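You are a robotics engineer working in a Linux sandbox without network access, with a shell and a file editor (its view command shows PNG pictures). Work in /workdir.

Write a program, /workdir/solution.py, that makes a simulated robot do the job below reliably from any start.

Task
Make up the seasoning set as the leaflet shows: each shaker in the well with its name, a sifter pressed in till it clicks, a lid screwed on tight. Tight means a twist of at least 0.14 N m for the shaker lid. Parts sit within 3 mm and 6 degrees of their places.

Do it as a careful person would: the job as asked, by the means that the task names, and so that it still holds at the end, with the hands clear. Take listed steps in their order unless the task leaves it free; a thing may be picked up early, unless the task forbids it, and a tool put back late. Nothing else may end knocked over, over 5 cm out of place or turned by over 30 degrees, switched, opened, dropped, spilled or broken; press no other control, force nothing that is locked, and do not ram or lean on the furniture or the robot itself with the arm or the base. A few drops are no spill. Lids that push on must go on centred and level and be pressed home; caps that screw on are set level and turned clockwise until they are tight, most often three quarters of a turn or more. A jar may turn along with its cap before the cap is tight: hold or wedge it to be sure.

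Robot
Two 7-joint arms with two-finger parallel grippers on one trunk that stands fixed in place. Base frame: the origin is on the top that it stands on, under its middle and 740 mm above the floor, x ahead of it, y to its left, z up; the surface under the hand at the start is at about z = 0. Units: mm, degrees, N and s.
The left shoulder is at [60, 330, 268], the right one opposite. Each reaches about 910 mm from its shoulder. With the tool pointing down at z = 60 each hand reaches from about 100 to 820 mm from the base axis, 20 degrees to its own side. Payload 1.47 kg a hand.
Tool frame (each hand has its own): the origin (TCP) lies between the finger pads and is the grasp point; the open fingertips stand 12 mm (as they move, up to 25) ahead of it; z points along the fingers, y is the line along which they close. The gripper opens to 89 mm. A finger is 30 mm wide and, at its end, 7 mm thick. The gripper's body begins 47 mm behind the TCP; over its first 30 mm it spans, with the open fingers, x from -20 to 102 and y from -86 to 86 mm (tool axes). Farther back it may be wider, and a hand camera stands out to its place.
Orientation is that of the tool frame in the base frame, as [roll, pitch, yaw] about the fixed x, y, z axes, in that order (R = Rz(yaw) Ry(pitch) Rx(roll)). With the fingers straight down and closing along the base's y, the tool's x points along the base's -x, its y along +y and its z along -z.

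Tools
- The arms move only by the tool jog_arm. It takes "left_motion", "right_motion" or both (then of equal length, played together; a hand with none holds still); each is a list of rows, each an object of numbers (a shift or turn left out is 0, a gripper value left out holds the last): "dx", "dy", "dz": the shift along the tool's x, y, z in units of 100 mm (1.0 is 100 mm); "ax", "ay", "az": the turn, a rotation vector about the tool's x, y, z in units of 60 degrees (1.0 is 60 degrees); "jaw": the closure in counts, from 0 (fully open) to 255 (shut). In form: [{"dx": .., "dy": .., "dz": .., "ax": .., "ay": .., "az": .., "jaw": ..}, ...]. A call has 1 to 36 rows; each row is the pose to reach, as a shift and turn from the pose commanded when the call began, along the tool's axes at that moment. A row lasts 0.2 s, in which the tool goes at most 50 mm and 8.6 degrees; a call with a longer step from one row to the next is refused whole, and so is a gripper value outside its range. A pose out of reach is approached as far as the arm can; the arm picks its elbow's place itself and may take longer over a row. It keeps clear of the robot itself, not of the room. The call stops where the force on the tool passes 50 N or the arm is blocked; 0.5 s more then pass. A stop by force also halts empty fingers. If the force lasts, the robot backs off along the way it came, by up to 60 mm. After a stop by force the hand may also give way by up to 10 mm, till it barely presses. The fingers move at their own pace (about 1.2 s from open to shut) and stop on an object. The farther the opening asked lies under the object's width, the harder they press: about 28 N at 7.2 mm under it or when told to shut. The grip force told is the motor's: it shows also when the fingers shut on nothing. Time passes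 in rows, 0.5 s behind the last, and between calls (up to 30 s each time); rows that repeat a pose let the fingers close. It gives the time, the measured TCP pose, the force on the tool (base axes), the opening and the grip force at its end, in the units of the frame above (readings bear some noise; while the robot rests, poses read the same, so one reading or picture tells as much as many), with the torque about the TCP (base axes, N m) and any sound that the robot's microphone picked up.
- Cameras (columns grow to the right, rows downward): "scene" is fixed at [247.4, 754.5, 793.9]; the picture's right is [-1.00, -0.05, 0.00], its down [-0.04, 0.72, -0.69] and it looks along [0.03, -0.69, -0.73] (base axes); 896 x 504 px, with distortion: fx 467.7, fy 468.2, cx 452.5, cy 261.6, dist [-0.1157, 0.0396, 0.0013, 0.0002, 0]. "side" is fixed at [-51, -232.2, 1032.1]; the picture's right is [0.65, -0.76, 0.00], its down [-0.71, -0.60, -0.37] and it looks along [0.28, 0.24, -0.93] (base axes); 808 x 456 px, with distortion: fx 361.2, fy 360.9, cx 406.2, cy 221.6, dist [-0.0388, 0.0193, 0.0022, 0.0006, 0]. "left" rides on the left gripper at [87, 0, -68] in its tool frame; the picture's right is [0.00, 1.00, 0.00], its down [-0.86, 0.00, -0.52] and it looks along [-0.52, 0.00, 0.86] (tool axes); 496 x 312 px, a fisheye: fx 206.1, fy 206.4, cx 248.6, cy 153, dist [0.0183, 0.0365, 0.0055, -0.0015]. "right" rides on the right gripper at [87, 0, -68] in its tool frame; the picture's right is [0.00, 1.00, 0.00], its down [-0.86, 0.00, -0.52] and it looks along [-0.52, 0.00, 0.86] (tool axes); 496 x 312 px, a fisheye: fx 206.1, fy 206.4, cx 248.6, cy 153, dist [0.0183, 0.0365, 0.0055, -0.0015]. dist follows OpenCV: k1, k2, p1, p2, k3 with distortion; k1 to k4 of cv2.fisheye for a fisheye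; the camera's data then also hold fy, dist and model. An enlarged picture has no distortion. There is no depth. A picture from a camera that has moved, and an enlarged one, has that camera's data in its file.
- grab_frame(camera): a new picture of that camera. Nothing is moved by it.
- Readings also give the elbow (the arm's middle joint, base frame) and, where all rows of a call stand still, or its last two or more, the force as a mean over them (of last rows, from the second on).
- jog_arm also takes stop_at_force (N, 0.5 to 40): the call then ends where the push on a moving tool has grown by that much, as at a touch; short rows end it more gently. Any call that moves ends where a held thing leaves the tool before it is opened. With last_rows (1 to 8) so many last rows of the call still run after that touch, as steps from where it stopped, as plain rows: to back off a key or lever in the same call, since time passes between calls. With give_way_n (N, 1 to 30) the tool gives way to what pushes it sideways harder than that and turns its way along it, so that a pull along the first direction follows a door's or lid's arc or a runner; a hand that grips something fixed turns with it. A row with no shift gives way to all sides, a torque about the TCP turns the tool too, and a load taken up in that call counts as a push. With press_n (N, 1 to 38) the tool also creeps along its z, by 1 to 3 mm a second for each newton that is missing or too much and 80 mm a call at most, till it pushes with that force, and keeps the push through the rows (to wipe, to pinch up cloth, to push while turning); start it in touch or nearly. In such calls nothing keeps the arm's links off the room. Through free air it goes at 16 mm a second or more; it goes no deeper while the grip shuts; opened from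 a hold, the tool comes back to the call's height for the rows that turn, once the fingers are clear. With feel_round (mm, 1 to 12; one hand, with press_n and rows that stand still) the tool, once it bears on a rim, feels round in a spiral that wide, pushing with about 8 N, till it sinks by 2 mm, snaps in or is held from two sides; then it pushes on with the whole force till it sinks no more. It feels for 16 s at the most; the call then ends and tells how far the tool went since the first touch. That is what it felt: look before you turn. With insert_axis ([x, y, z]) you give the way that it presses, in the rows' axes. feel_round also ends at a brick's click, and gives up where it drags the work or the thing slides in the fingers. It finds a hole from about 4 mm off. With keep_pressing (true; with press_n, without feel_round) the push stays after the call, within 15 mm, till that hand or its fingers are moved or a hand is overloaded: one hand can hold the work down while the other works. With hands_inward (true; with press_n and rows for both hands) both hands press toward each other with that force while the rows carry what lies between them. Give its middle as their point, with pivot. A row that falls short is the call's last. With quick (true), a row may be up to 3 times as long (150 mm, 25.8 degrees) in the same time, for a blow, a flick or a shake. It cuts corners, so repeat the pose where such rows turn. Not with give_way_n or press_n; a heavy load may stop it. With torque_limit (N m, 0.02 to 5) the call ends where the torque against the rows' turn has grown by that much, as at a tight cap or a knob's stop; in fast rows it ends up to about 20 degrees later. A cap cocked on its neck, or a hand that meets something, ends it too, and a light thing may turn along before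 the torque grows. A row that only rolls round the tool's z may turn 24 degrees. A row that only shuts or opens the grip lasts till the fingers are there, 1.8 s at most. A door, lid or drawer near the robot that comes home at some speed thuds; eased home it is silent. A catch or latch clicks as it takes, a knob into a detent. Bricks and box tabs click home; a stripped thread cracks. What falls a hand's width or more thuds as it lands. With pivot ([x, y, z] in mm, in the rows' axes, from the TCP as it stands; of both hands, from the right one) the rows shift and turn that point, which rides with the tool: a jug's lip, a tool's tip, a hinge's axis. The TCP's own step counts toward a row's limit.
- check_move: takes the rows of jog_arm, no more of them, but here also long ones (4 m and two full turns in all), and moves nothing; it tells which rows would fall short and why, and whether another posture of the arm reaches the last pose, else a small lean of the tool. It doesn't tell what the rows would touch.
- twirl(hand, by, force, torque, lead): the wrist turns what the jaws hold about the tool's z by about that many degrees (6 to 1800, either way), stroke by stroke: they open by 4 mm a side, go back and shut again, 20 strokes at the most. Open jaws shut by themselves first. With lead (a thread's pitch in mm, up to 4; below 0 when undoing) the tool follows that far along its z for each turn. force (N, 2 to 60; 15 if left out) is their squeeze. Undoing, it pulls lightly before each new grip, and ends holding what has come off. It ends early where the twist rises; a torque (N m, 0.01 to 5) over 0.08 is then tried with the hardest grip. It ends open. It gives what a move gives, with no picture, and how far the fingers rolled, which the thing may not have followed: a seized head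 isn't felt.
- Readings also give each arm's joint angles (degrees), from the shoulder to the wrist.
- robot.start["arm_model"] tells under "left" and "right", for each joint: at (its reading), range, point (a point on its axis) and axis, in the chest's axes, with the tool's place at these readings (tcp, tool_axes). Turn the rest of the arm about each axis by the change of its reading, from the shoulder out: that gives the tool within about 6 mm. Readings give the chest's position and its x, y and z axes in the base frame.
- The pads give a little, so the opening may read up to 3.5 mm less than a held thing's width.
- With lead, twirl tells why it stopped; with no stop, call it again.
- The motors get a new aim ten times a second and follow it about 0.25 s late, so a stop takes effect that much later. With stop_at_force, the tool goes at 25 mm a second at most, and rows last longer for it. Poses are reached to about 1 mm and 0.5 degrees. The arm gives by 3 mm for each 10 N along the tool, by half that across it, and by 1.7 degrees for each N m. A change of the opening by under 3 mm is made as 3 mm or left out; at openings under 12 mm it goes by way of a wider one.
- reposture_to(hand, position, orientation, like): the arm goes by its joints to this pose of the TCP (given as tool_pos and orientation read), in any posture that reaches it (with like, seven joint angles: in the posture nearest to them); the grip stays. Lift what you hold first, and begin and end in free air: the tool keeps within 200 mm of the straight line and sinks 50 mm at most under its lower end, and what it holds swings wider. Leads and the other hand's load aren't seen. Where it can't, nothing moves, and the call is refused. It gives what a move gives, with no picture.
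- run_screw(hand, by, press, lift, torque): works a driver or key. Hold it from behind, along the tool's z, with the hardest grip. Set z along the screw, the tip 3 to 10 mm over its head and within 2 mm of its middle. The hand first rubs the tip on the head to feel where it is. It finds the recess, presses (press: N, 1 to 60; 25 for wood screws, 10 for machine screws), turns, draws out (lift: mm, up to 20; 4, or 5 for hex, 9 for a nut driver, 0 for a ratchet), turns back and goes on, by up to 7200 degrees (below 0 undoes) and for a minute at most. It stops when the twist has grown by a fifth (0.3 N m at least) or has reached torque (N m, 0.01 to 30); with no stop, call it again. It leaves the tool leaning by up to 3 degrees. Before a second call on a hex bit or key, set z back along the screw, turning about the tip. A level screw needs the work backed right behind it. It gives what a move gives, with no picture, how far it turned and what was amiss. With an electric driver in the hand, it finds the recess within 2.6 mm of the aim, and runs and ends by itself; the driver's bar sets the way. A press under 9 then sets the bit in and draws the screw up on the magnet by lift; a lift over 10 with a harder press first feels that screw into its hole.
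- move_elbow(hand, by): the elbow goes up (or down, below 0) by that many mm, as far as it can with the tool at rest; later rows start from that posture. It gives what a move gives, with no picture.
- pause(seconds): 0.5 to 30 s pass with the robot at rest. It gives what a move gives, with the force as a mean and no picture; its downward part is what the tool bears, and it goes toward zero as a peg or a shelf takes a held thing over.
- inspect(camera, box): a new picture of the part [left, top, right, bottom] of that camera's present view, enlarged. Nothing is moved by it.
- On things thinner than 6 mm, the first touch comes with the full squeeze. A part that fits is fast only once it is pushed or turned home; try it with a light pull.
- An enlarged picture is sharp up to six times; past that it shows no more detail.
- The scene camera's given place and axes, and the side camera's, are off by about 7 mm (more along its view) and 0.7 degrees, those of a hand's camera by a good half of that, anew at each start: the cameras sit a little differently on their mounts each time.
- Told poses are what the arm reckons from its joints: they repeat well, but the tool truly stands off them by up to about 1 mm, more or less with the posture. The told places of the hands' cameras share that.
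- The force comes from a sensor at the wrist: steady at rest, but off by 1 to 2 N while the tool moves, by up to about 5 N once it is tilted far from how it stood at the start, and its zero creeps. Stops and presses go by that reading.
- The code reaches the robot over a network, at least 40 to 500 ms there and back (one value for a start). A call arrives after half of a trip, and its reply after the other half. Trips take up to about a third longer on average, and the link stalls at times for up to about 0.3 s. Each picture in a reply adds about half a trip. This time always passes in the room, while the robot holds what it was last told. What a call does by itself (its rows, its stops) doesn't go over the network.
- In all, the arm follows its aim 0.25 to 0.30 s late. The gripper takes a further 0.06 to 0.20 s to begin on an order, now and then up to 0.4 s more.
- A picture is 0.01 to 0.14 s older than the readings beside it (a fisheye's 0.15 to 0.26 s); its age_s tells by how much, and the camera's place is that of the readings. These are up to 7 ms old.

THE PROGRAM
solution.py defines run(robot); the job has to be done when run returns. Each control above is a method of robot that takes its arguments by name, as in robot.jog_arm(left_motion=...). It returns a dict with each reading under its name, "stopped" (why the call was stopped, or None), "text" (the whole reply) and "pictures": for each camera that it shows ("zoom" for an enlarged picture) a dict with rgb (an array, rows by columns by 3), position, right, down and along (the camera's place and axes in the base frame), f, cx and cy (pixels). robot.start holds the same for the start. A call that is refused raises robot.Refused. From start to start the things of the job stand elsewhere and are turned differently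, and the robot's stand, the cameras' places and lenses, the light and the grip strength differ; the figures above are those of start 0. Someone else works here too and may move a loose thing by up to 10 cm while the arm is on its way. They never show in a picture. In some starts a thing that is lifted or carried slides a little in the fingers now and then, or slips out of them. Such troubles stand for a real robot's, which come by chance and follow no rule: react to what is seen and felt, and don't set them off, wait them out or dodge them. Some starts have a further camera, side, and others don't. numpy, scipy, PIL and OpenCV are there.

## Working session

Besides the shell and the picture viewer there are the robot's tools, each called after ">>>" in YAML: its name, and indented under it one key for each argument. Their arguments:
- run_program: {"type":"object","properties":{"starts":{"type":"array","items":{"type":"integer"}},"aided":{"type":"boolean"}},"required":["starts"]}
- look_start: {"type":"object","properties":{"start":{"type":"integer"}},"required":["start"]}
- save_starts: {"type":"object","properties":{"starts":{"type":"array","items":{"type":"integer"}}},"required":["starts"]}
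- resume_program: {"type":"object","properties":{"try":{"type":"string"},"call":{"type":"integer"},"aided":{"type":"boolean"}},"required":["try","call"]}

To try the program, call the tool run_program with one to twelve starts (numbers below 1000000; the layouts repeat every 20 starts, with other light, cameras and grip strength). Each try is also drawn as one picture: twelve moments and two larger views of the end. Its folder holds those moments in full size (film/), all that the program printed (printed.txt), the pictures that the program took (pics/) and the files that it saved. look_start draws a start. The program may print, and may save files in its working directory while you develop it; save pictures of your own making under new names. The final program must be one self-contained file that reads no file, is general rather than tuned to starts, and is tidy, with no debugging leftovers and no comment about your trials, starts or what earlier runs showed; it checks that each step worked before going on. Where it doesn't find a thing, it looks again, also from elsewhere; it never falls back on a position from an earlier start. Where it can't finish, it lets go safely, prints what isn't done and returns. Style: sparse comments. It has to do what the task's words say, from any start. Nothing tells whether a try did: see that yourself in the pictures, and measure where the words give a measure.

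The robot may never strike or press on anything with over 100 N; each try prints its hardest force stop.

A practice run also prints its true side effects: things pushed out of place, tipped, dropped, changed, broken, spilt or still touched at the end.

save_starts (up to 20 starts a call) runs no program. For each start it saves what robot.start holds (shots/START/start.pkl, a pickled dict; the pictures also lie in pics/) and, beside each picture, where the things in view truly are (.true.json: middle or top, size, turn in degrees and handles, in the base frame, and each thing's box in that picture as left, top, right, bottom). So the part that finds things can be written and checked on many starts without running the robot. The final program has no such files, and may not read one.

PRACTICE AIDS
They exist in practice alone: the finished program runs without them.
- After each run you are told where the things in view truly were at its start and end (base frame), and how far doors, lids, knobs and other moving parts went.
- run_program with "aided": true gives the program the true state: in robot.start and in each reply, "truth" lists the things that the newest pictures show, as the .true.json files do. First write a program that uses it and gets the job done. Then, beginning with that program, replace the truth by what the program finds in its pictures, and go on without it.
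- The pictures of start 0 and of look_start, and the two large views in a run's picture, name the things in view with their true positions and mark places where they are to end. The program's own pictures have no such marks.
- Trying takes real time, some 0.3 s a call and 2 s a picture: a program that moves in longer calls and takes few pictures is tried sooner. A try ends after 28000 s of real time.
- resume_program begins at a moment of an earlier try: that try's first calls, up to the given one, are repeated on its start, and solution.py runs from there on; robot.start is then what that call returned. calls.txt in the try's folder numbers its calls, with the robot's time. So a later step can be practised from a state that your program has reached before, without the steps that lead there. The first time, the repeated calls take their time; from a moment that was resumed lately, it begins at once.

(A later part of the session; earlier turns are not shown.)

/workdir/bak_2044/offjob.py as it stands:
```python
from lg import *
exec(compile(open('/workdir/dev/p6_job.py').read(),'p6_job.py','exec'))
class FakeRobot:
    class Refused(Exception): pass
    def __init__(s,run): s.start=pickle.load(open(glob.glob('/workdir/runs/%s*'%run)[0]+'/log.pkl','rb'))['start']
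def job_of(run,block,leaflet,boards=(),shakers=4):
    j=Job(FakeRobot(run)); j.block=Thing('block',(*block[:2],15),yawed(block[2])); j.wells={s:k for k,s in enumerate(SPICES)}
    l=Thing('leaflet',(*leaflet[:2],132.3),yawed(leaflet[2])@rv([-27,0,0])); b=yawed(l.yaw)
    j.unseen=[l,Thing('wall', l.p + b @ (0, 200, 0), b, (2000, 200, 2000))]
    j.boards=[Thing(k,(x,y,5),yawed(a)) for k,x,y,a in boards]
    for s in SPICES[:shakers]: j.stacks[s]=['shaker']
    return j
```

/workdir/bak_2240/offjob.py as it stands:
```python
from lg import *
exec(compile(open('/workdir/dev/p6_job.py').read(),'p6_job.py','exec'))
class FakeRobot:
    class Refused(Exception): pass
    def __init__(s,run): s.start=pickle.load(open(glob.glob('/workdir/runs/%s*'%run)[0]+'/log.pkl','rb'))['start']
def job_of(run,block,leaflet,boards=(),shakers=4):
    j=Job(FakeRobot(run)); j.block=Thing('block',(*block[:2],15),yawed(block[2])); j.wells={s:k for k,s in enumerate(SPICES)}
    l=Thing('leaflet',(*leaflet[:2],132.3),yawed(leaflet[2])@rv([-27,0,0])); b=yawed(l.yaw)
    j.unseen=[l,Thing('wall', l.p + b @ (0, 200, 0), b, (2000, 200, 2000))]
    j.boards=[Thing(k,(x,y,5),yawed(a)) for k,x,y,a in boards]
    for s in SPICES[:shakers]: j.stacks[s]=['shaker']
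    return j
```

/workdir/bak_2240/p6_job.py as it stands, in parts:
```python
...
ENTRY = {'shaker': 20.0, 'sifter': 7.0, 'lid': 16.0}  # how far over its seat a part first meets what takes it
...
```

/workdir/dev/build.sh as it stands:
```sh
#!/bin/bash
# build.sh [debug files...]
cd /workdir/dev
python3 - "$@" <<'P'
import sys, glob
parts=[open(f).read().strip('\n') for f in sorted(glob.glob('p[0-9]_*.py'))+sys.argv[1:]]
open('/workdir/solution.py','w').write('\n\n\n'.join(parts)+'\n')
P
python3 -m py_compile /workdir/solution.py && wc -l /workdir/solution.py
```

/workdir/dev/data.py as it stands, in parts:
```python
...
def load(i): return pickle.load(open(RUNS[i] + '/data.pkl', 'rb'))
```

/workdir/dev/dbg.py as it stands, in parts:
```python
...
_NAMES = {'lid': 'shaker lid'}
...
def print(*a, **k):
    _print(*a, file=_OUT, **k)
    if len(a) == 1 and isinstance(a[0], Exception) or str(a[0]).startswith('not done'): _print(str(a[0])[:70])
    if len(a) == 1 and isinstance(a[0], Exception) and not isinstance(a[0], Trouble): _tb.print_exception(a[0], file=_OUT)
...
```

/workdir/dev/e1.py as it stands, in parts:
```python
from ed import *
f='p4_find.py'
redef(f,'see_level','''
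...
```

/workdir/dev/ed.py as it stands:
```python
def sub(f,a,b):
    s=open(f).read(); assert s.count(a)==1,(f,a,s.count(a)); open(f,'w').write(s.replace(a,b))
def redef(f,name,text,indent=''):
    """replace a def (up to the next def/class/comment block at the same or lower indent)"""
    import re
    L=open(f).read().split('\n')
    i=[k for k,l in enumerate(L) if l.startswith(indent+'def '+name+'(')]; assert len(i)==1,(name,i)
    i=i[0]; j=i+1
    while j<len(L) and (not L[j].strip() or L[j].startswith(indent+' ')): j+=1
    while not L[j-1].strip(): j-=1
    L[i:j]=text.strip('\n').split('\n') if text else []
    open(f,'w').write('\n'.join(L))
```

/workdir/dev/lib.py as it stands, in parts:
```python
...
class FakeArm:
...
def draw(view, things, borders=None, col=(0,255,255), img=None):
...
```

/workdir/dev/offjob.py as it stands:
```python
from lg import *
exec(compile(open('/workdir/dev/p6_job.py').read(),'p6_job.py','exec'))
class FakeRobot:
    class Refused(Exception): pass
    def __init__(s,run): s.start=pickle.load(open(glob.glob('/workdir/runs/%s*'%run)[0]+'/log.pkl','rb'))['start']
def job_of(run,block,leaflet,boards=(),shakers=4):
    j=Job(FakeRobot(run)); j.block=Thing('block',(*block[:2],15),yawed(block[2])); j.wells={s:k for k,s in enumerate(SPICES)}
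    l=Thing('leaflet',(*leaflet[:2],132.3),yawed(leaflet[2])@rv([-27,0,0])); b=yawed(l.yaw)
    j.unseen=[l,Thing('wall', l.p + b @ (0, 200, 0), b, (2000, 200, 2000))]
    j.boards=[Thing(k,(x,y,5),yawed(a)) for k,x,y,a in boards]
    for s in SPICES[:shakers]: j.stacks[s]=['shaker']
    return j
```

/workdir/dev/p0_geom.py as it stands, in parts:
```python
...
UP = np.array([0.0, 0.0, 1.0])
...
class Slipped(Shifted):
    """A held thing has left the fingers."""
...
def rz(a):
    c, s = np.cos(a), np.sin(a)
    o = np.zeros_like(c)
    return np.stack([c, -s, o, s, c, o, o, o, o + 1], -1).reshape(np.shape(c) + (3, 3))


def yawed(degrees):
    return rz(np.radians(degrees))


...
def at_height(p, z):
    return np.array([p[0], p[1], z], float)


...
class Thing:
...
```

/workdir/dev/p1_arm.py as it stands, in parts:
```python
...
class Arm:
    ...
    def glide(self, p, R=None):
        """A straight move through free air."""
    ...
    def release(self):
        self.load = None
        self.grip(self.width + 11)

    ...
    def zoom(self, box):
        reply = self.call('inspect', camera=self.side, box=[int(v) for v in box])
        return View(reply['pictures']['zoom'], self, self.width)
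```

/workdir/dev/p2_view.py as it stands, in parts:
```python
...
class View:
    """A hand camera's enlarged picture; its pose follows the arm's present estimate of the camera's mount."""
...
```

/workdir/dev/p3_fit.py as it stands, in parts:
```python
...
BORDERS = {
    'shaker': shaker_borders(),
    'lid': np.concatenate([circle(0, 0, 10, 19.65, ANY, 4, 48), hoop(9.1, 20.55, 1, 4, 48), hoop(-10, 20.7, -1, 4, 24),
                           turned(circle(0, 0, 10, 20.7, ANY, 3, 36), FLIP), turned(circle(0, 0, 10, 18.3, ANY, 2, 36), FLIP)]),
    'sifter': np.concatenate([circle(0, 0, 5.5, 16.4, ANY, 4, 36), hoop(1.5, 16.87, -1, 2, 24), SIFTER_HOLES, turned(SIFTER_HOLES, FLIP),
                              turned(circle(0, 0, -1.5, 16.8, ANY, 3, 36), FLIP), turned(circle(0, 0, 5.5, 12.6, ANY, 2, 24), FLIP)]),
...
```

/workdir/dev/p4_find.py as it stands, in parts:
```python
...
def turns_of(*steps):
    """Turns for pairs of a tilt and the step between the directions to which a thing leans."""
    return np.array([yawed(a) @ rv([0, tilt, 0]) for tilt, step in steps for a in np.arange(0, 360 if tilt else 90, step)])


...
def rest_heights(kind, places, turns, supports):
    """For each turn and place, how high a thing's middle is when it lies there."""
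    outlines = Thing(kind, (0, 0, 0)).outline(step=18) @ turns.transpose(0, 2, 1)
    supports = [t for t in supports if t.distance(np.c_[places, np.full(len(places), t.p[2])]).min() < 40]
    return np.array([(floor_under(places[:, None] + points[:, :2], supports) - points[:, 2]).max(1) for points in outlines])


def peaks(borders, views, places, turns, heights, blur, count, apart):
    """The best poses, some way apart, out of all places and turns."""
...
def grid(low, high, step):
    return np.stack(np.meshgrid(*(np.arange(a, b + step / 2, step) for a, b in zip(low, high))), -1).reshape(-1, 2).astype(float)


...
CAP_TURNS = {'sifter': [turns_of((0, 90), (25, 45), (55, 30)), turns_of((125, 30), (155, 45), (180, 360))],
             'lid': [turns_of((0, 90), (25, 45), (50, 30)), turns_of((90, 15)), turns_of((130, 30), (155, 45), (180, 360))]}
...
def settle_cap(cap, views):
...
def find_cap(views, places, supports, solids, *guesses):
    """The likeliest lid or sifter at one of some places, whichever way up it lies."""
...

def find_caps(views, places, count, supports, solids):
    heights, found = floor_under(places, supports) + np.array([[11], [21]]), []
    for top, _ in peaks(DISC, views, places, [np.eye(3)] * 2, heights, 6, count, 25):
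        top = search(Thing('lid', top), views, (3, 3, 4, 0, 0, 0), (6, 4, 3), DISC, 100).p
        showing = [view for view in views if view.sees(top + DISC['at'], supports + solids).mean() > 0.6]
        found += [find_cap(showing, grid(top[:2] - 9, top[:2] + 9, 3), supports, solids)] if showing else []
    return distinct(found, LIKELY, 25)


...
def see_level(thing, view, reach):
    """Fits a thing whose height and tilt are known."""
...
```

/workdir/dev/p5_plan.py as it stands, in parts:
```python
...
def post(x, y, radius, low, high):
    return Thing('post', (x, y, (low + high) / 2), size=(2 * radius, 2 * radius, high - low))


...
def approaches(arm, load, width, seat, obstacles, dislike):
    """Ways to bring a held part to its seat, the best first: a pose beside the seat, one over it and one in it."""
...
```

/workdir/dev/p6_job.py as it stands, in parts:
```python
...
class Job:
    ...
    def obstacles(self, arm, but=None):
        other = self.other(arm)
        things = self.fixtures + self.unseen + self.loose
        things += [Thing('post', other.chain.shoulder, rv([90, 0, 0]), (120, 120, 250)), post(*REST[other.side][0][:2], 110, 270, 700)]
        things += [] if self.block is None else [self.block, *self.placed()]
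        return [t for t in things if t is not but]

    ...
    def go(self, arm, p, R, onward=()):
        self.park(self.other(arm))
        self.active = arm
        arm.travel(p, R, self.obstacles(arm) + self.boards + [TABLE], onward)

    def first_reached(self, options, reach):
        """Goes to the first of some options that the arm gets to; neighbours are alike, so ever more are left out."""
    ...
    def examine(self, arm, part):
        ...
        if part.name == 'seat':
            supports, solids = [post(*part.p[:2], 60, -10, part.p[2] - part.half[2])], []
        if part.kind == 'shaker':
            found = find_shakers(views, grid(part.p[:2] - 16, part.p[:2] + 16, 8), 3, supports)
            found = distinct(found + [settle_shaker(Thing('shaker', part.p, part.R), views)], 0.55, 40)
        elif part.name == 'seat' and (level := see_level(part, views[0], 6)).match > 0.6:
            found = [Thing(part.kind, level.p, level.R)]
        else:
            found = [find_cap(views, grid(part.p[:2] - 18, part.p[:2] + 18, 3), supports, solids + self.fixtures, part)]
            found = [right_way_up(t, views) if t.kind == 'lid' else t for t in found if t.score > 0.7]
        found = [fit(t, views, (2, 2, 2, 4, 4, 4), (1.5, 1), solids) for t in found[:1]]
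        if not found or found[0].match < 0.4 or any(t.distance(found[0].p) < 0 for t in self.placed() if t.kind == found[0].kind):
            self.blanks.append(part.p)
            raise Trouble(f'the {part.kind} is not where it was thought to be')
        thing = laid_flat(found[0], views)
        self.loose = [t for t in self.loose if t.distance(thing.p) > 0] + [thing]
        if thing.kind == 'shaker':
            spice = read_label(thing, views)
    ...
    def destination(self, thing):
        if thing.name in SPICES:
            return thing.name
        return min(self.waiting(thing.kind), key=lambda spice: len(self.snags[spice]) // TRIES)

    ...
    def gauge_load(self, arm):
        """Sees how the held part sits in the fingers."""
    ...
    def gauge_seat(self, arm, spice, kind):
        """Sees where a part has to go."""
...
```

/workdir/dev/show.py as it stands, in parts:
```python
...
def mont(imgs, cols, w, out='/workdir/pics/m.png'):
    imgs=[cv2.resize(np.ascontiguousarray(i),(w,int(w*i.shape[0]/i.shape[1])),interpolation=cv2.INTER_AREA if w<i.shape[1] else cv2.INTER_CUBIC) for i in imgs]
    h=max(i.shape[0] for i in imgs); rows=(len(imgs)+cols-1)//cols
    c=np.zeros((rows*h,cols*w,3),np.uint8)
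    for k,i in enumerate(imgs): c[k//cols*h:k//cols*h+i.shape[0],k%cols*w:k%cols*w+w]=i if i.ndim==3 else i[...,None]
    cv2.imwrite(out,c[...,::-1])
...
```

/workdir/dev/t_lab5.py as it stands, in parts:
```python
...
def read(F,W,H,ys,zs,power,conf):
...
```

>>> resume_program:
  try: "030_start311"
  call: 395
  aided: true

```text
start 311: the program ran to its end; ended at 585 s after 20 calls; force stops 0; side effects: none; picture: runs/033_start311/film.png
truly, at the start (base frame, mm): seasoning block middle [299.0, 97.0, 15.0], turned -91.0 degrees; garlic shaker middle [355.0, 450.0, 46.0], turned -151.0 degrees; paprika shaker middle [247.0, 532.0, 21.0], turned -154.0 degrees; basil shaker middle [398.0, 314.0, 46.0], turned 62.0 degrees; pepper shaker middle [294.0, 305.0, 46.0], turned 41.0 degrees; sifter middle [253.0, -143.0, 16.0], turned 90.0 degrees; sifter middle [248.0, -254.0, 16.0], turned 86.0 degrees; sifter middle [325.0, -143.0, 16.0], turned 90.0 degrees; sifter middle [325.0, -215.0, 16.0], turned 90.0 degrees; shaker lid middle [183.0, -321.0, 10.0], turned -171.0 degrees; shaker lid middle [274.0, -336.0, 16.0], turned 117.0 degrees; shaker lid middle [383.0, -139.0, 20.0], turned -33.0 degrees; shaker lid middle [398.0, -334.0, 17.0], turned -154.0 degrees; seasoning set leaflet middle [567.0, 153.0, 133.0], turned -89.0 degrees; lid board middle [325.0, -215.0, 5.0], turned -90.0 degrees; shaker board middle [320.0, 380.0, 5.0], turned -90.0 degrees
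truly, at the end (base frame, mm): seasoning block middle [299.0, 97.0, 15.0], turned -91.0 degrees; garlic shaker middle [314.0, 209.0, 46.0], turned -1.0 degrees; paprika shaker middle [312.0, 134.0, 46.0], turned 179.0 degrees; basil shaker middle [310.0, 59.0, 46.0], turned 179.0 degrees; pepper shaker middle [309.0, -16.0, 46.0], turned 179.0 degrees; sifter middle [312.0, 134.0, 81.0], turned 59.0 degrees; sifter middle [248.0, -254.0, 16.0], turned 86.0 degrees; sifter middle [314.0, 209.0, 81.0], turned 104.0 degrees; sifter middle [401.0, -40.0, 18.0], turned -42.0 degrees; shaker lid middle [183.0, -321.0, 10.0], turned -171.0 degrees; shaker lid middle [274.0, -336.0, 16.0], turned 117.0 degrees; shaker lid middle [383.0, -139.0, 20.0], turned -33.0 degrees; shaker lid middle [398.0, -334.0, 17.0], turned -154.0 degrees; seasoning set leaflet middle [567.0, 153.0, 133.0], turned -89.0 degrees; lid board middle [325.0, -215.0, 5.0], turned -90.0 degrees; shaker board middle [320.0, 380.0, 5.0], turned -90.0 degrees
right [334.3  58.9 133. ] 32.3 {'garlic': ['shaker', 'sifter'], 'paprika': ['shaker'], 'basil': ['shaker'], 'pepper': ['shaker']}
start [334.3  58.9 133. ] [('basil shaker', [310.0, 60.0, 46.0], 0), ('sifter', [312.0, 134.0, 81.0], 0), ('sifter', [248.0, -254.0, 16.0], 0), ('sifter', [314.0, 209.0, 81.0], 0), ('sifter', [334.0, 58.0, 107.0], 0)]
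up [334.1  58.6 157.8] [('basil shaker', [310.0, 60.0, 46.0], 0), ('sifter', [312.0, 134.0, 81.0], 0), ('sifter', [248.0, -254.0, 16.0], 0), ('sifter', [314.0, 209.0, 81.0], 0), ('sifter', [334.0, 58.0, 132.0], 0)]
touch [309.4  58.5 112.2] [('basil shaker', [310.0, 59.0, 46.0], 0), ('sifter', [312.0, 134.0, 81.0], 0), ('sifter', [248.0, -254.0, 16.0], 0), ('sifter', [314.0, 209.0, 81.0], 0), ('sifter', [309.0, 58.0, 87.0], 0)]
8  [-1.6, -0.5, 7.8] [309.5  59.7 107.2] [('basil shaker', [310.0, 59.0, 46.0], 0), ('sifter', [312.0, 134.0, 81.0], 0), ('sifter', [248.0, -254.0, 16.0], 0), ('sifter', [314.0, 209.0, 81.0], 0), ('sifter', [310.0, 59.0, 82.0], 0)]
18  [-3.3, -3.3, 17.8] [310.   60.1 106.4] [('basil shaker', [310.0, 59.0, 46.0], 0), ('sifter', [312.0, 134.0, 81.0], 0), ('sifter', [248.0, -254.0, 16.0], 0), ('sifter', [314.0, 209.0, 81.0], 0), ('sifter', [310.0, 60.0, 81.0], 0)]
26  [-4.4, -5.6, 24.9] [310.3  60.5 106.3] [('basil shaker', [310.0, 60.0, 46.0], 0), ('sifter', [312.0, 134.0, 81.0], 0), ('sifter', [248.0, -254.0, 16.0], 0), ('sifter', [314.0, 209.0, 81.0], 0), ('sifter', [310.0, 60.0, 81.0], 0)]
34  [-6.6, -9.2, 34.4] [310.9  61.5 106.3] [('basil shaker', [310.0, 60.0, 46.0], 0), ('sifter', [312.0, 134.0, 81.0], 0), ('sifter', [248.0, -254.0, 16.0], 0), ('sifter', [314.0, 209.0, 81.0], 0), ('sifter', [311.0, 61.0, 81.0], 0)]
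Traceback (most recent call last):
  File "solution.py", line 1793, in run
    try: _main(robot)
         ~~~~~^^^^^^^
  File "solution.py", line 1825, in _main
    arm.glide(top+50*UP,R); arm.grip(54); _show(job,arm,'end')
    ~~~~~~~~~^^^^^^^^^^^^^
  File "solution.py", line 375, in glide
    raise Trouble(stopped)
<run_path>.Trouble: stopped in row 4 (right hand): the held thing left the tool; the commanded pose is now the measured one
```

```bash
cd /workdir/dev && cat /workdir/runs/030_start311/pics/444_zoom.json; echo; cat lib.py | head -60; cat x_collect.py; cat t_drop.py | head -50
```

```text
{"position": [406.4, 4.3, 267.0], "right": [-0.4989, -0.8667, 0.0008], "down": [-0.7416, 0.4274, 0.5171], "along": [-0.4485, 0.2574, -0.856], "f": 1174.0, "cx": 251.3, "cy": 244.7, "age_s": 0.186}
import sys, glob, time; sys.path.insert(0,'/workdir/dev')
from show import *
for f in sorted(glob.glob('/workdir/dev/p[0-5]_*.py')): exec(compile(open(f).read(), f, 'exec'))
np.set_printoptions(precision=2, suppress=True, linewidth=170)
class FakeArm:
    def __init__(s, side): s.side=side; s.mount=np.zeros(6); s.wood=np.zeros(3)
def views_of(d):
    arms={s:FakeArm(s) for s in ('left','right')}
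    out=[]
    for e in d['log']:
        v=View(e['picture'],arms[e['side']],e['width']); v.tag=e['tag']; v.side=e['side']; out.append(v)
    return arms,out
def truth_of(d,name): 
    seen=[t for t in d['truth'] if t['name']==name]
    if not seen:
        for e in d['log']:
            seen=[t for t in (e['truth'] or []) if t['name']==name]
            if seen: break
    return seen
def rectify(view, thing, origin, u, v, ur, vr, res):
    U,V=np.meshgrid(np.arange(ur[0],ur[1],res)+res/2,np.arange(vr[0],vr[1],res)+res/2)
    P=thing.place(np.array(origin,float)+U[...,None]*np.array(u,float)+V[...,None]*np.array(v,float))
    return sample(view.colours,view.project(P),0.7)
CAL=pickle.load(open('/workdir/dev/cal.pkl','rb'))
def calibrated(i):
    d=load(i); arms,V=views_of(d)
    for s in arms: arms[s].mount=CAL[i,s][0].copy()
    return d,arms,V
def draw(view, things, borders=None, col=(0,255,255), img=None):
    img=(np.clip(view.picture['rgb']*(150/np.percentile(view.picture['rgb'],95)),0,255).astype(np.uint8) if img is None else img).copy()
    for t in things:
        b=BORDERS[t.kind] if borders is None else borders
        P=t.place(b['at']); ok=(unit(view.position-P)*(b['face']@t.R.T)).sum(1)>0.15
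        for u,ex in zip(view.project(P[ok]),b['exact'][ok]):
            if np.abs(u).max()<2000: cv2.circle(img,tuple((u*16).round().astype(int).tolist()),28,col if ex else (255,0,255),-1,cv2.LINE_AA,4)
    return img


# ======== collects pictures of dropped caps
_DROPPED = []
def _one(job, kind, part, rng):
    job.fetch(kind, part)
    arm = next(a for a in job.arms if a.load is not None)
    for _ in range(60):
        p = at_height(job.block.place([rng.uniform(-150, 150), rng.normal(10, 32), 0]), rng.uniform(106, 122) + 5 * (kind == 'lid'))
        R = facing(heading_and_lean(arm.R)[0] + rng.uniform(-50, 50)) @ FLIP @ rv(-lean_of(FLIP @ arm.load.R[:, 2])) @ FLIP if False else facing(heading_and_lean(arm.R)[0] + rng.uniform(-50, 50), 0)
        way = yawed(rng.normal(90, 20))[:, 0] * rng.choice([0, 8, 16, 24])
        tcp = p - R @ arm.load.p - 2 * way
        if min(gap(arm.shape() @ R.T + tcp + k * way, job.obstacles(arm) + [TABLE]) for k in (0, 2, 4)) < 8 or arm.chain.strain((tcp, R)) > 8: continue
        try: job.go(arm, tcp, R); break
        except Slipped: raise
        except Trouble as t: print(t)
    else: way = 0 * UP
    place = arm.held.p + 2 * way; arm.load = None; step = arm.R.T @ way / 100
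    arm.jog([dict(dx=step[0] * k, dy=step[1] * k, dz=step[2] * k, jaw=255 * (1 - (arm.width + 8) / OPEN)) for k in (1, 2, 3, 4)])
    arm.glide(arm.p + 40 * UP)
    return place
def _after(job, kind, place, rng):
    k0 = len(_LOG); job.setbacks = int(rng.integers(5))
    state = {n: [_plain(t) for t in getattr(job, n)] for n in ('loose', 'boards', 'unseen')}
    area = Thing('area', at_height(place, 20), size=(260, 260, 2))
    job.look_round(job.best_placed(area, 340), area, 340, 20)
    near = Thing('area', at_height(place, 40), size=(170, 170, 2)); arm = job.best_placed(near, 270)
    for h in (0, 180): job.look(arm, near, 270, 10, toward(job.block.yaw + 90 + h))
    k1 = len(_LOG)
    seen = [t for e in _LOG[k0:] if e['picture'] is not None for t in e['truth'] if t['name'].endswith(_NAMES.get(kind, kind))]
    seen = [t for t in seen if all(np.linalg.norm(l.p - t['centre']) > 8 for l in job.loose)]
    t = min(seen, key=lambda t: np.linalg.norm(t['centre'] - place), default=None)
    print('DROPPED', kind, (place - job.block.p) @ job.block.R, '->', t and ((t['centre'] - job.block.p) @ job.block.R + 15 * UP, t['tilt']))
    if t:
        thing = Thing(kind, t['centre'] + rng.normal(0, 3, 3))
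        job.look_round(job.best_placed(thing, 215), thing, 215, 20)
        job.loose.append(Thing('other', t['centre'], size=(40, 40, 40) if 10 < t['tilt'] < 170 else (34, 34, 2 * thing.half[2])))
    _DROPPED.append(dict(kind=kind, place=place, k0=k0, k1=k1, k2=len(_LOG), truth=t, block=_plain(job.block), wells=job.wells, stacks={s: list(v) for s, v in job.stacks.items()}, **state))
    _pickle.dump(_DROPPED, open('dropped.pkl', 'wb'))
def _collect(job):
    job.attempt(job.survey)
    for _ in range(30):
        if job.waiting('shaker'): job.attempt(job.advance, 'shaker')
    rng = np.random.default_rng(int(abs(job.block.p[0] * 1000)))
    parts = [t for t in job.loose if t.kind in ROUND]; parts.sort(key=lambda t: t.kind == 'lid')
    job.destination = lambda t: 'basil'
    for part in parts:
        try:
            if part not in job.loose: continue
            try: place = _one(job, part.kind, part, rng)
            except Slipped as s: place = s.part.p; print('natural slip')
            _after(job, part.kind, place, rng)
        except Trouble as t: print(t)
Job.make_up = _collect
# where can a dropped part not be taken? t_drop.py layout n
import sys; A=sys.argv[1:]; sys.argv=sys.argv[:1]
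exec(open('dry.py').read().split("if __name__")[0])
for n in map(int,A[1:]):
  f=Fake(n); j=Dry(f,None); j.survey(); rng=np.random.default_rng(n); keep=list(j.loose); res=collections.Counter()
  for trial in range(int(A[0])):
    k=rng.integers(3); kind=KINDS[k]; order=rng.permutation(4); m=rng.integers(4); spice=SPICES[order[m]]
    j.stacks={SPICES[s]:list(KINDS[:k+(i<m)]) for i,s in enumerate(order)}; j.loose=[t for t in keep if KINDS.index(t.kind)>k]
    tilt=rng.choice({'shaker':[0,90,90,90],'sifter':[0,180],'lid':[0,90,180]}[kind]); R=yawed(rng.uniform(0,360))@rv([0,tilt,0])
    for _ in range(500):
        t=Thing(kind,at_height(j.seat(spice,kind).p+rng.normal(0,60,3),0),R,name=spice if kind=='shaker' else kind); o=t.outline(step=7)
        fl=floor_under(o[:,:2],j.boards+[j.block]); t.p[2]=fl.max()-o[:,2].min()+0.2
        if np.ptp(fl)==0 and gap(t.outline(step=7),j.obstacles(j.left))>0.1 and min(b.distance(t.outline(step=7)).min() for b in j.boards)>0: break
    else: continue
    j.loose.append(t); c,g=next(j.grasps(t,j.onward(t)),(np.inf,None)); res[kind,'none' if c==np.inf else 'graze' if c>150 else 'ok']+=1
    if c>150: print(n,kind,t.p,'tilt',tilt,'axis %.0f'%bearing(R[:,2]),'local',(t.p-j.block.p)@j.block.R,'cost %.0f'%c,[len(j.stacks[s]) for s in SPICES],flush=True)
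  print(n,dict(res))
```

```bash
cd /workdir/dev && cat > t_ck.py <<'E'
from offjob import *
import json,lib
d=pickle.load(open('/workdir/runs/031_start311/log.pkl','rb')); s=d['states'][14]; del d
def view(k,side):
    f='/workdir/runs/030_start311/pics/%d_zoom'%k; p=json.load(open(f+'.json')); p={a:np.array(b) if isinstance(b,list) else b for a,b in p.items()}
    p['rgb']=cv2.imread(f+'.png')[...,::-1].copy(); a=FakeArm(side); a.mount=s['mounts'][side=='right']; return View(p,a,54)
seat=Thing('sifter',(310.5,60,82.5))
ims=[]
for ks,side in (((444,447),'right'),((537,540),'right'),((688,691),'right')):
    V=[view(k,side) for k in ks]
    supports=[post(*seat.p[:2],60,-10,seat.p[2]-5.5)]
    print('level',see_level(seat,V[0],6).match)
    places=grid(seat.p[:2]-18,seat.p[:2]+18,3)
    for kind,fams in CAP_TURNS.items():
        broad=BORDERS[kind][BORDERS[kind]['room']>=2]
        for turns in fams:
            for p,R in peaks(broad,V,places,turns,rest_heights(kind,places,turns,supports),2.5,2,6):
                c=settle_cap(Thing(kind,p,R),V); print('  ',kind,p,'->',c.p,'tilt %.0f s%.2f m%.2f'%(c.tilt,c.score,c.match))
    best=None
    for R in turns_of((0,90),(20,45)):
        c=settle_cap(Thing('sifter',seat.p+4*UP,R),V); print('   *',c.p,'tilt %.0f s%.2f m%.2f'%(c.tilt,c.score,c.match))
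        if best is None or c.score>best.score: best=c
    ims+=[draw(v,[best]) for v in V]
mont(ims,3,400)
E
python3 t_ck.py
```

```text
level 0.18327035450380474
   sifter [325.5   45.    89.17] -> [327.3   46.47  95.38] tilt 18 s0.42 m0.36
   sifter [307.5   45.    94.08] -> [305.54  44.69  91.  ] tilt 60 s0.38 m0.29
   sifter [328.5   42.    94.08] -> [329.19  42.3   97.73] tilt 127 s0.49 m0.39
   sifter [322.5   42.    89.17] -> [324.46  44.46  95.8 ] tilt 161 s0.43 m0.35
   lid [328.5   51.    94.48] -> [328.94  49.92  89.97] tilt 27 s0.55 m0.40
   lid [316.5   72.    94.48] -> [316.37  71.3   93.32] tilt 24 s0.58 m0.44
   lid [310.5   48.    96.92] -> [310.03  45.28  89.25] tilt 101 s0.53 m0.36
   lid [322.5   51.    96.92] -> [321.28  51.51  94.51] tilt 98 s0.46 m0.32
   lid [328.5   51.    94.48] -> [330.09  49.5   90.71] tilt 154 s0.58 m0.38
   lid [319.5   72.    94.48] -> [318.54  72.19  95.21] tilt 156 s0.50 m0.34
   * [313.8   61.05  86.29] tilt 16 s0.51 m0.41
   * [311.37  62.69  93.19] tilt 30 s0.25 m0.22
   * [314.16  60.85  86.12] tilt 19 s0.49 m0.39
   * [313.87  60.82  86.14] tilt 15 s0.47 m0.38
   * [313.79  60.93  86.11] tilt 16 s0.52 m0.41
   * [314.25  61.07  86.13] tilt 22 s0.60 m0.44
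   * [314.59  61.48  86.85] tilt 29 s0.80 m0.69
   * [313.76  60.9   86.19] tilt 16 s0.53 m0.41
   * [313.81  60.98  86.26] tilt 16 s0.55 m0.42
level 0.18436538839817182
   sifter [310.5   78.    89.17] -> [306.57  83.53  86.01] tilt 27 s0.36 m0.32
   sifter [310.5   57.    94.08] -> [310.41  55.39  98.11] tilt 62 s0.33 m0.27
   sifter [310.5   60.    94.08] -> [307.9   61.08  86.74] tilt 119 s0.51 m0.36
   sifter [304.5   78.    89.17] -> [306.32  81.74  86.17] tilt 167 s0.38 m0.29
   lid [316.5   60.    94.48] -> [313.29  56.54  87.25] tilt 13 s0.60 m0.45
   lid [316.5   51.    94.48] -> [313.54  56.62  87.75] tilt 14 s0.59 m0.45
   lid [304.5   72.    96.92] -> [311.48  75.02  92.95] tilt 104 s0.42 m0.28
   lid [310.5   75.    96.92] -> [312.42  72.67  90.29] tilt 109 s0.45 m0.31
   lid [313.5  57.   87. ] -> [312.7   55.36  87.59] tilt 174 s0.53 m0.37
   lid [316.5   51.    94.48] -> [314.05  54.83  89.19] tilt 167 s0.56 m0.39
   * [311.08  61.21  89.1 ] tilt 11 s0.26 m0.22
   * [314.54  58.36  95.9 ] tilt 25 s0.29 m0.22
   * [314.76  59.33  95.69] tilt 24 s0.32 m0.24
   * [315.15  59.12  96.85] tilt 21 s0.34 m0.25
   * [314.64  58.57  95.92] tilt 23 s0.31 m0.24
   * [308.26  61.22  87.26] tilt 31 s0.96 m0.66
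   * [306.13  63.18  87.43] tilt 30 s0.43 m0.35
   * [307.66  64.22  84.25] tilt 34 s0.26 m0.23
   * [306.13  63.25  87.06] tilt 29 s0.48 m0.38
level 0.1799140199967068
   sifter [325.5   45.    89.17] -> [327.35  47.02  96.13] tilt 20 s0.43 m0.35
   sifter [307.5   45.    94.08] -> [305.42  44.77  92.1 ] tilt 63 s0.41 m0.32
   sifter [328.5   42.    94.08] -> [329.07  41.65  96.02] tilt 134 s0.49 m0.38
   sifter [322.5   42.    89.17] -> [323.3   43.63  97.03] tilt 161 s0.43 m0.34
   lid [328.5   51.    94.48] -> [328.91  49.74  89.69] tilt 27 s0.63 m0.46
   lid [316.5   72.    94.48] -> [318.2   71.86  96.06] tilt 29 s0.51 m0.38
   lid [322.5   51.    96.92] -> [321.09  51.71  94.2 ] tilt 98 s0.49 m0.35
   lid [310.5   48.    96.92] -> [310.74  45.73  88.86] tilt 104 s0.52 m0.33
   lid [328.5   51.    94.48] -> [329.95  48.89  90.01] tilt 151 s0.58 m0.38
   lid [322.5   51.    94.48] -> [326.92  50.21  97.86] tilt 148 s0.62 m0.43
   * [313.73  60.75  86.25] tilt 16 s0.54 m0.42
   * [312.33  60.77  96.59] tilt 39 s0.26 m0.23
   * [313.88  60.9   86.31] tilt 16 s0.51 m0.41
   * [313.78  60.61  86.3 ] tilt 17 s0.51 m0.42
   * [313.76  60.79  86.23] tilt 17 s0.57 m0.41
   * [314.45  61.22  86.23] tilt 26 s0.69 m0.50
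   * [314.79  61.21  86.84] tilt 31 s1.13 m0.83
   * [313.69  60.82  86.18] tilt 16 s0.54 m0.41
   * [313.12  59.21  97.68] tilt 45 s0.37 m0.31
```

View /workdir/pics/m.png

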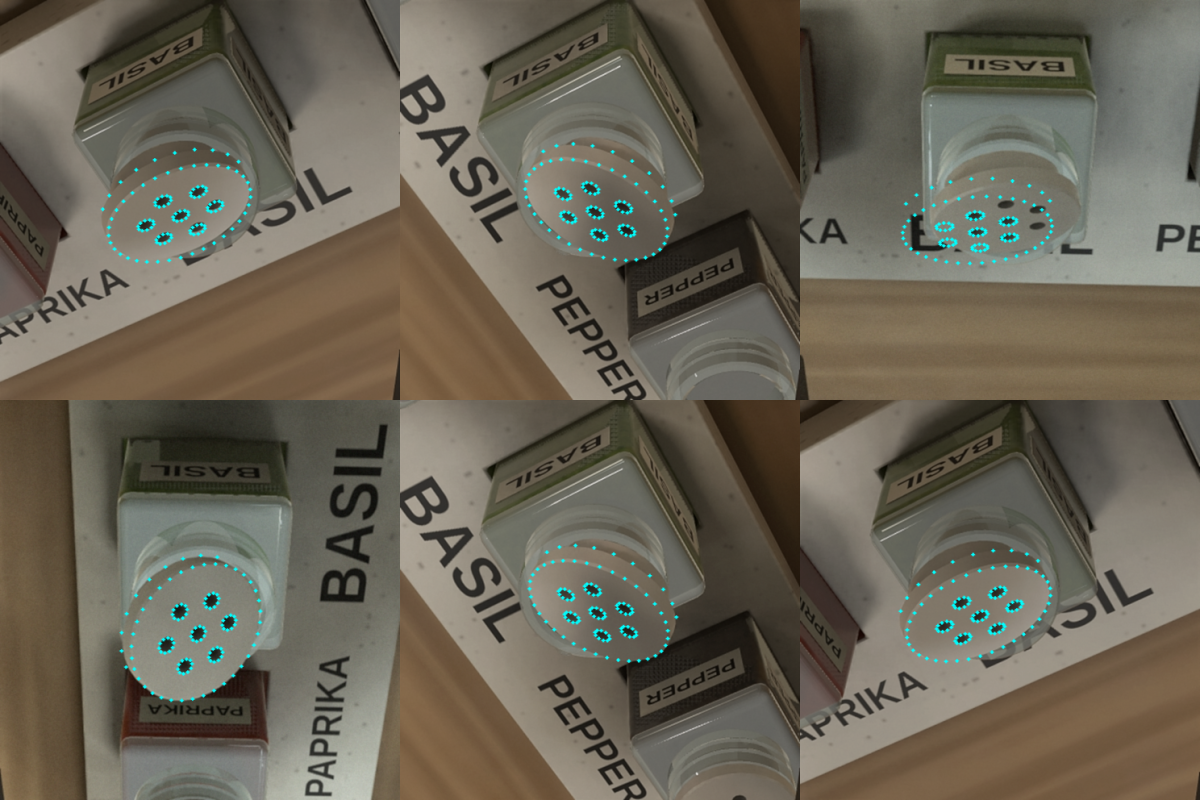

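```bash
cd /workdir/dev && python3 - <<'E'
from ed import sub
sub('p4_find.py','''def find_caps(views''','''def askew(seat, views):
    """Likely poses of a cap that has fallen on a shaker's neck and hangs in or on it."""
    turns = (turns_of((14, 30), (30, 20))[:, None] @ rz(np.radians([0, 15, 30, 45]))).reshape(-1, 3, 3)
    places = grid(seat.p[:2] - 7.5, seat.p[:2] + 7.5, 1.5)
    return [Thing(seat.kind, *pose) for pose in peaks(BORDERS[seat.kind], views, places, turns, seat.p[2] + 4, 2, 4, 3)]


def find_caps(views''')
sub('p6_job.py','''            found = [find_cap(views, grid(part.p[:2] - 18, part.p[:2] + 18, 3), supports, solids + self.fixtures, part)]
''','''            guesses = askew(part, views) if part.name == 'seat' else []
            found = [find_cap(views, grid(part.p[:2] - 18, part.p[:2] + 18, 3), supports, solids + self.fixtures, part, *guesses)]
''')
E
cat > x_neck.py <<'E'
# ======== drops caps on the necks
_insert = Job.insert
_N = {}
def _ins(self, arm):
    kind = arm.load.kind; spice = self.destination(arm.load)
    _N[kind, spice] = _N.get((kind, spice), 0) + 1
    if kind == 'shaker' or _N[kind, spice] > (2 if kind == 'sifter' else 1): return _insert(self, arm)
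    rng = np.random.default_rng(len(_LOG))
    options = approaches(arm, arm.load, arm.width, self.seat(spice, kind), self.obstacles(arm), self.disfavour)
    _, (over, R), _ = self.first_reached(options, lambda beside, *onward: self.go(arm, *beside, onward))
    self.gauge_load(arm)
    seat = self.gauge_seat(arm, spice, kind)
    off = yawed(rng.uniform(0, 360))[:, 0] * rng.uniform(2, 7 if kind == 'sifter' else 9); high = rng.uniform(4, 22)
    p = seat.p + off + (ENTRY[kind] + high) * UP - arm.R @ arm.load.p
    arm.glide(at_height(p, arm.p[2])); arm.glide(p)
    lost = arm.held; arm.release(); arm.glide(arm.p + 25 * UP); arm.zoom((100, 10, 400, 310))
    th = [t for t in arm.readings.get('truth') or [] if t['name'].endswith(_NAMES.get(kind, kind))]
    t = min(th, key=lambda t: np.linalg.norm(t['centre'] - seat.p), default=None)
    print('DROP #%d' % len(_LOG), kind, spice, 'off', off[:2], 'high %.0f' % high, '->', t and (t['centre'] - at_height(seat.p, 0), t['tilt']))
    raise Slipped(lost)
Job.insert = _ins
_LIMIT = 4000
E
./build.sh dbg.py x_neck.py; python3 - <<'E'
import re
s=open('/workdir/dev/t_ck.py').read()
s=s[:s.index("    print('level'")]+'''    t=time.time(); g=askew(seat,V); c=find_cap(V,grid(seat.p[:2]-18,seat.p[:2]+18,3),supports,[],seat,*g); print(c.kind,c.p,c.R[:,2],c.tilt,c.score,c.match,time.time()-t)
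'''
s=s.replace("((537,540),'right')","((537,540),'left')")
exec(s)
E
```

```text
1829 /workdir/solution.py
sifter [314.85  61.41  86.87] [-0.51 -0.11  0.85] 31.44257206238314 1.194322106449987 0.8417893675443003 1.2856357097625732
sifter [312.16  60.23  84.9 ] [-0.33 -0.07  0.94] 20.00723143806392 0.7027288075571192 0.494762274483107 1.267009973526001
sifter [314.81  61.24  86.92] [-0.51 -0.11  0.85] 31.536617307734822 1.2219117648691948 0.8618698237399505 1.2888307571411133
```

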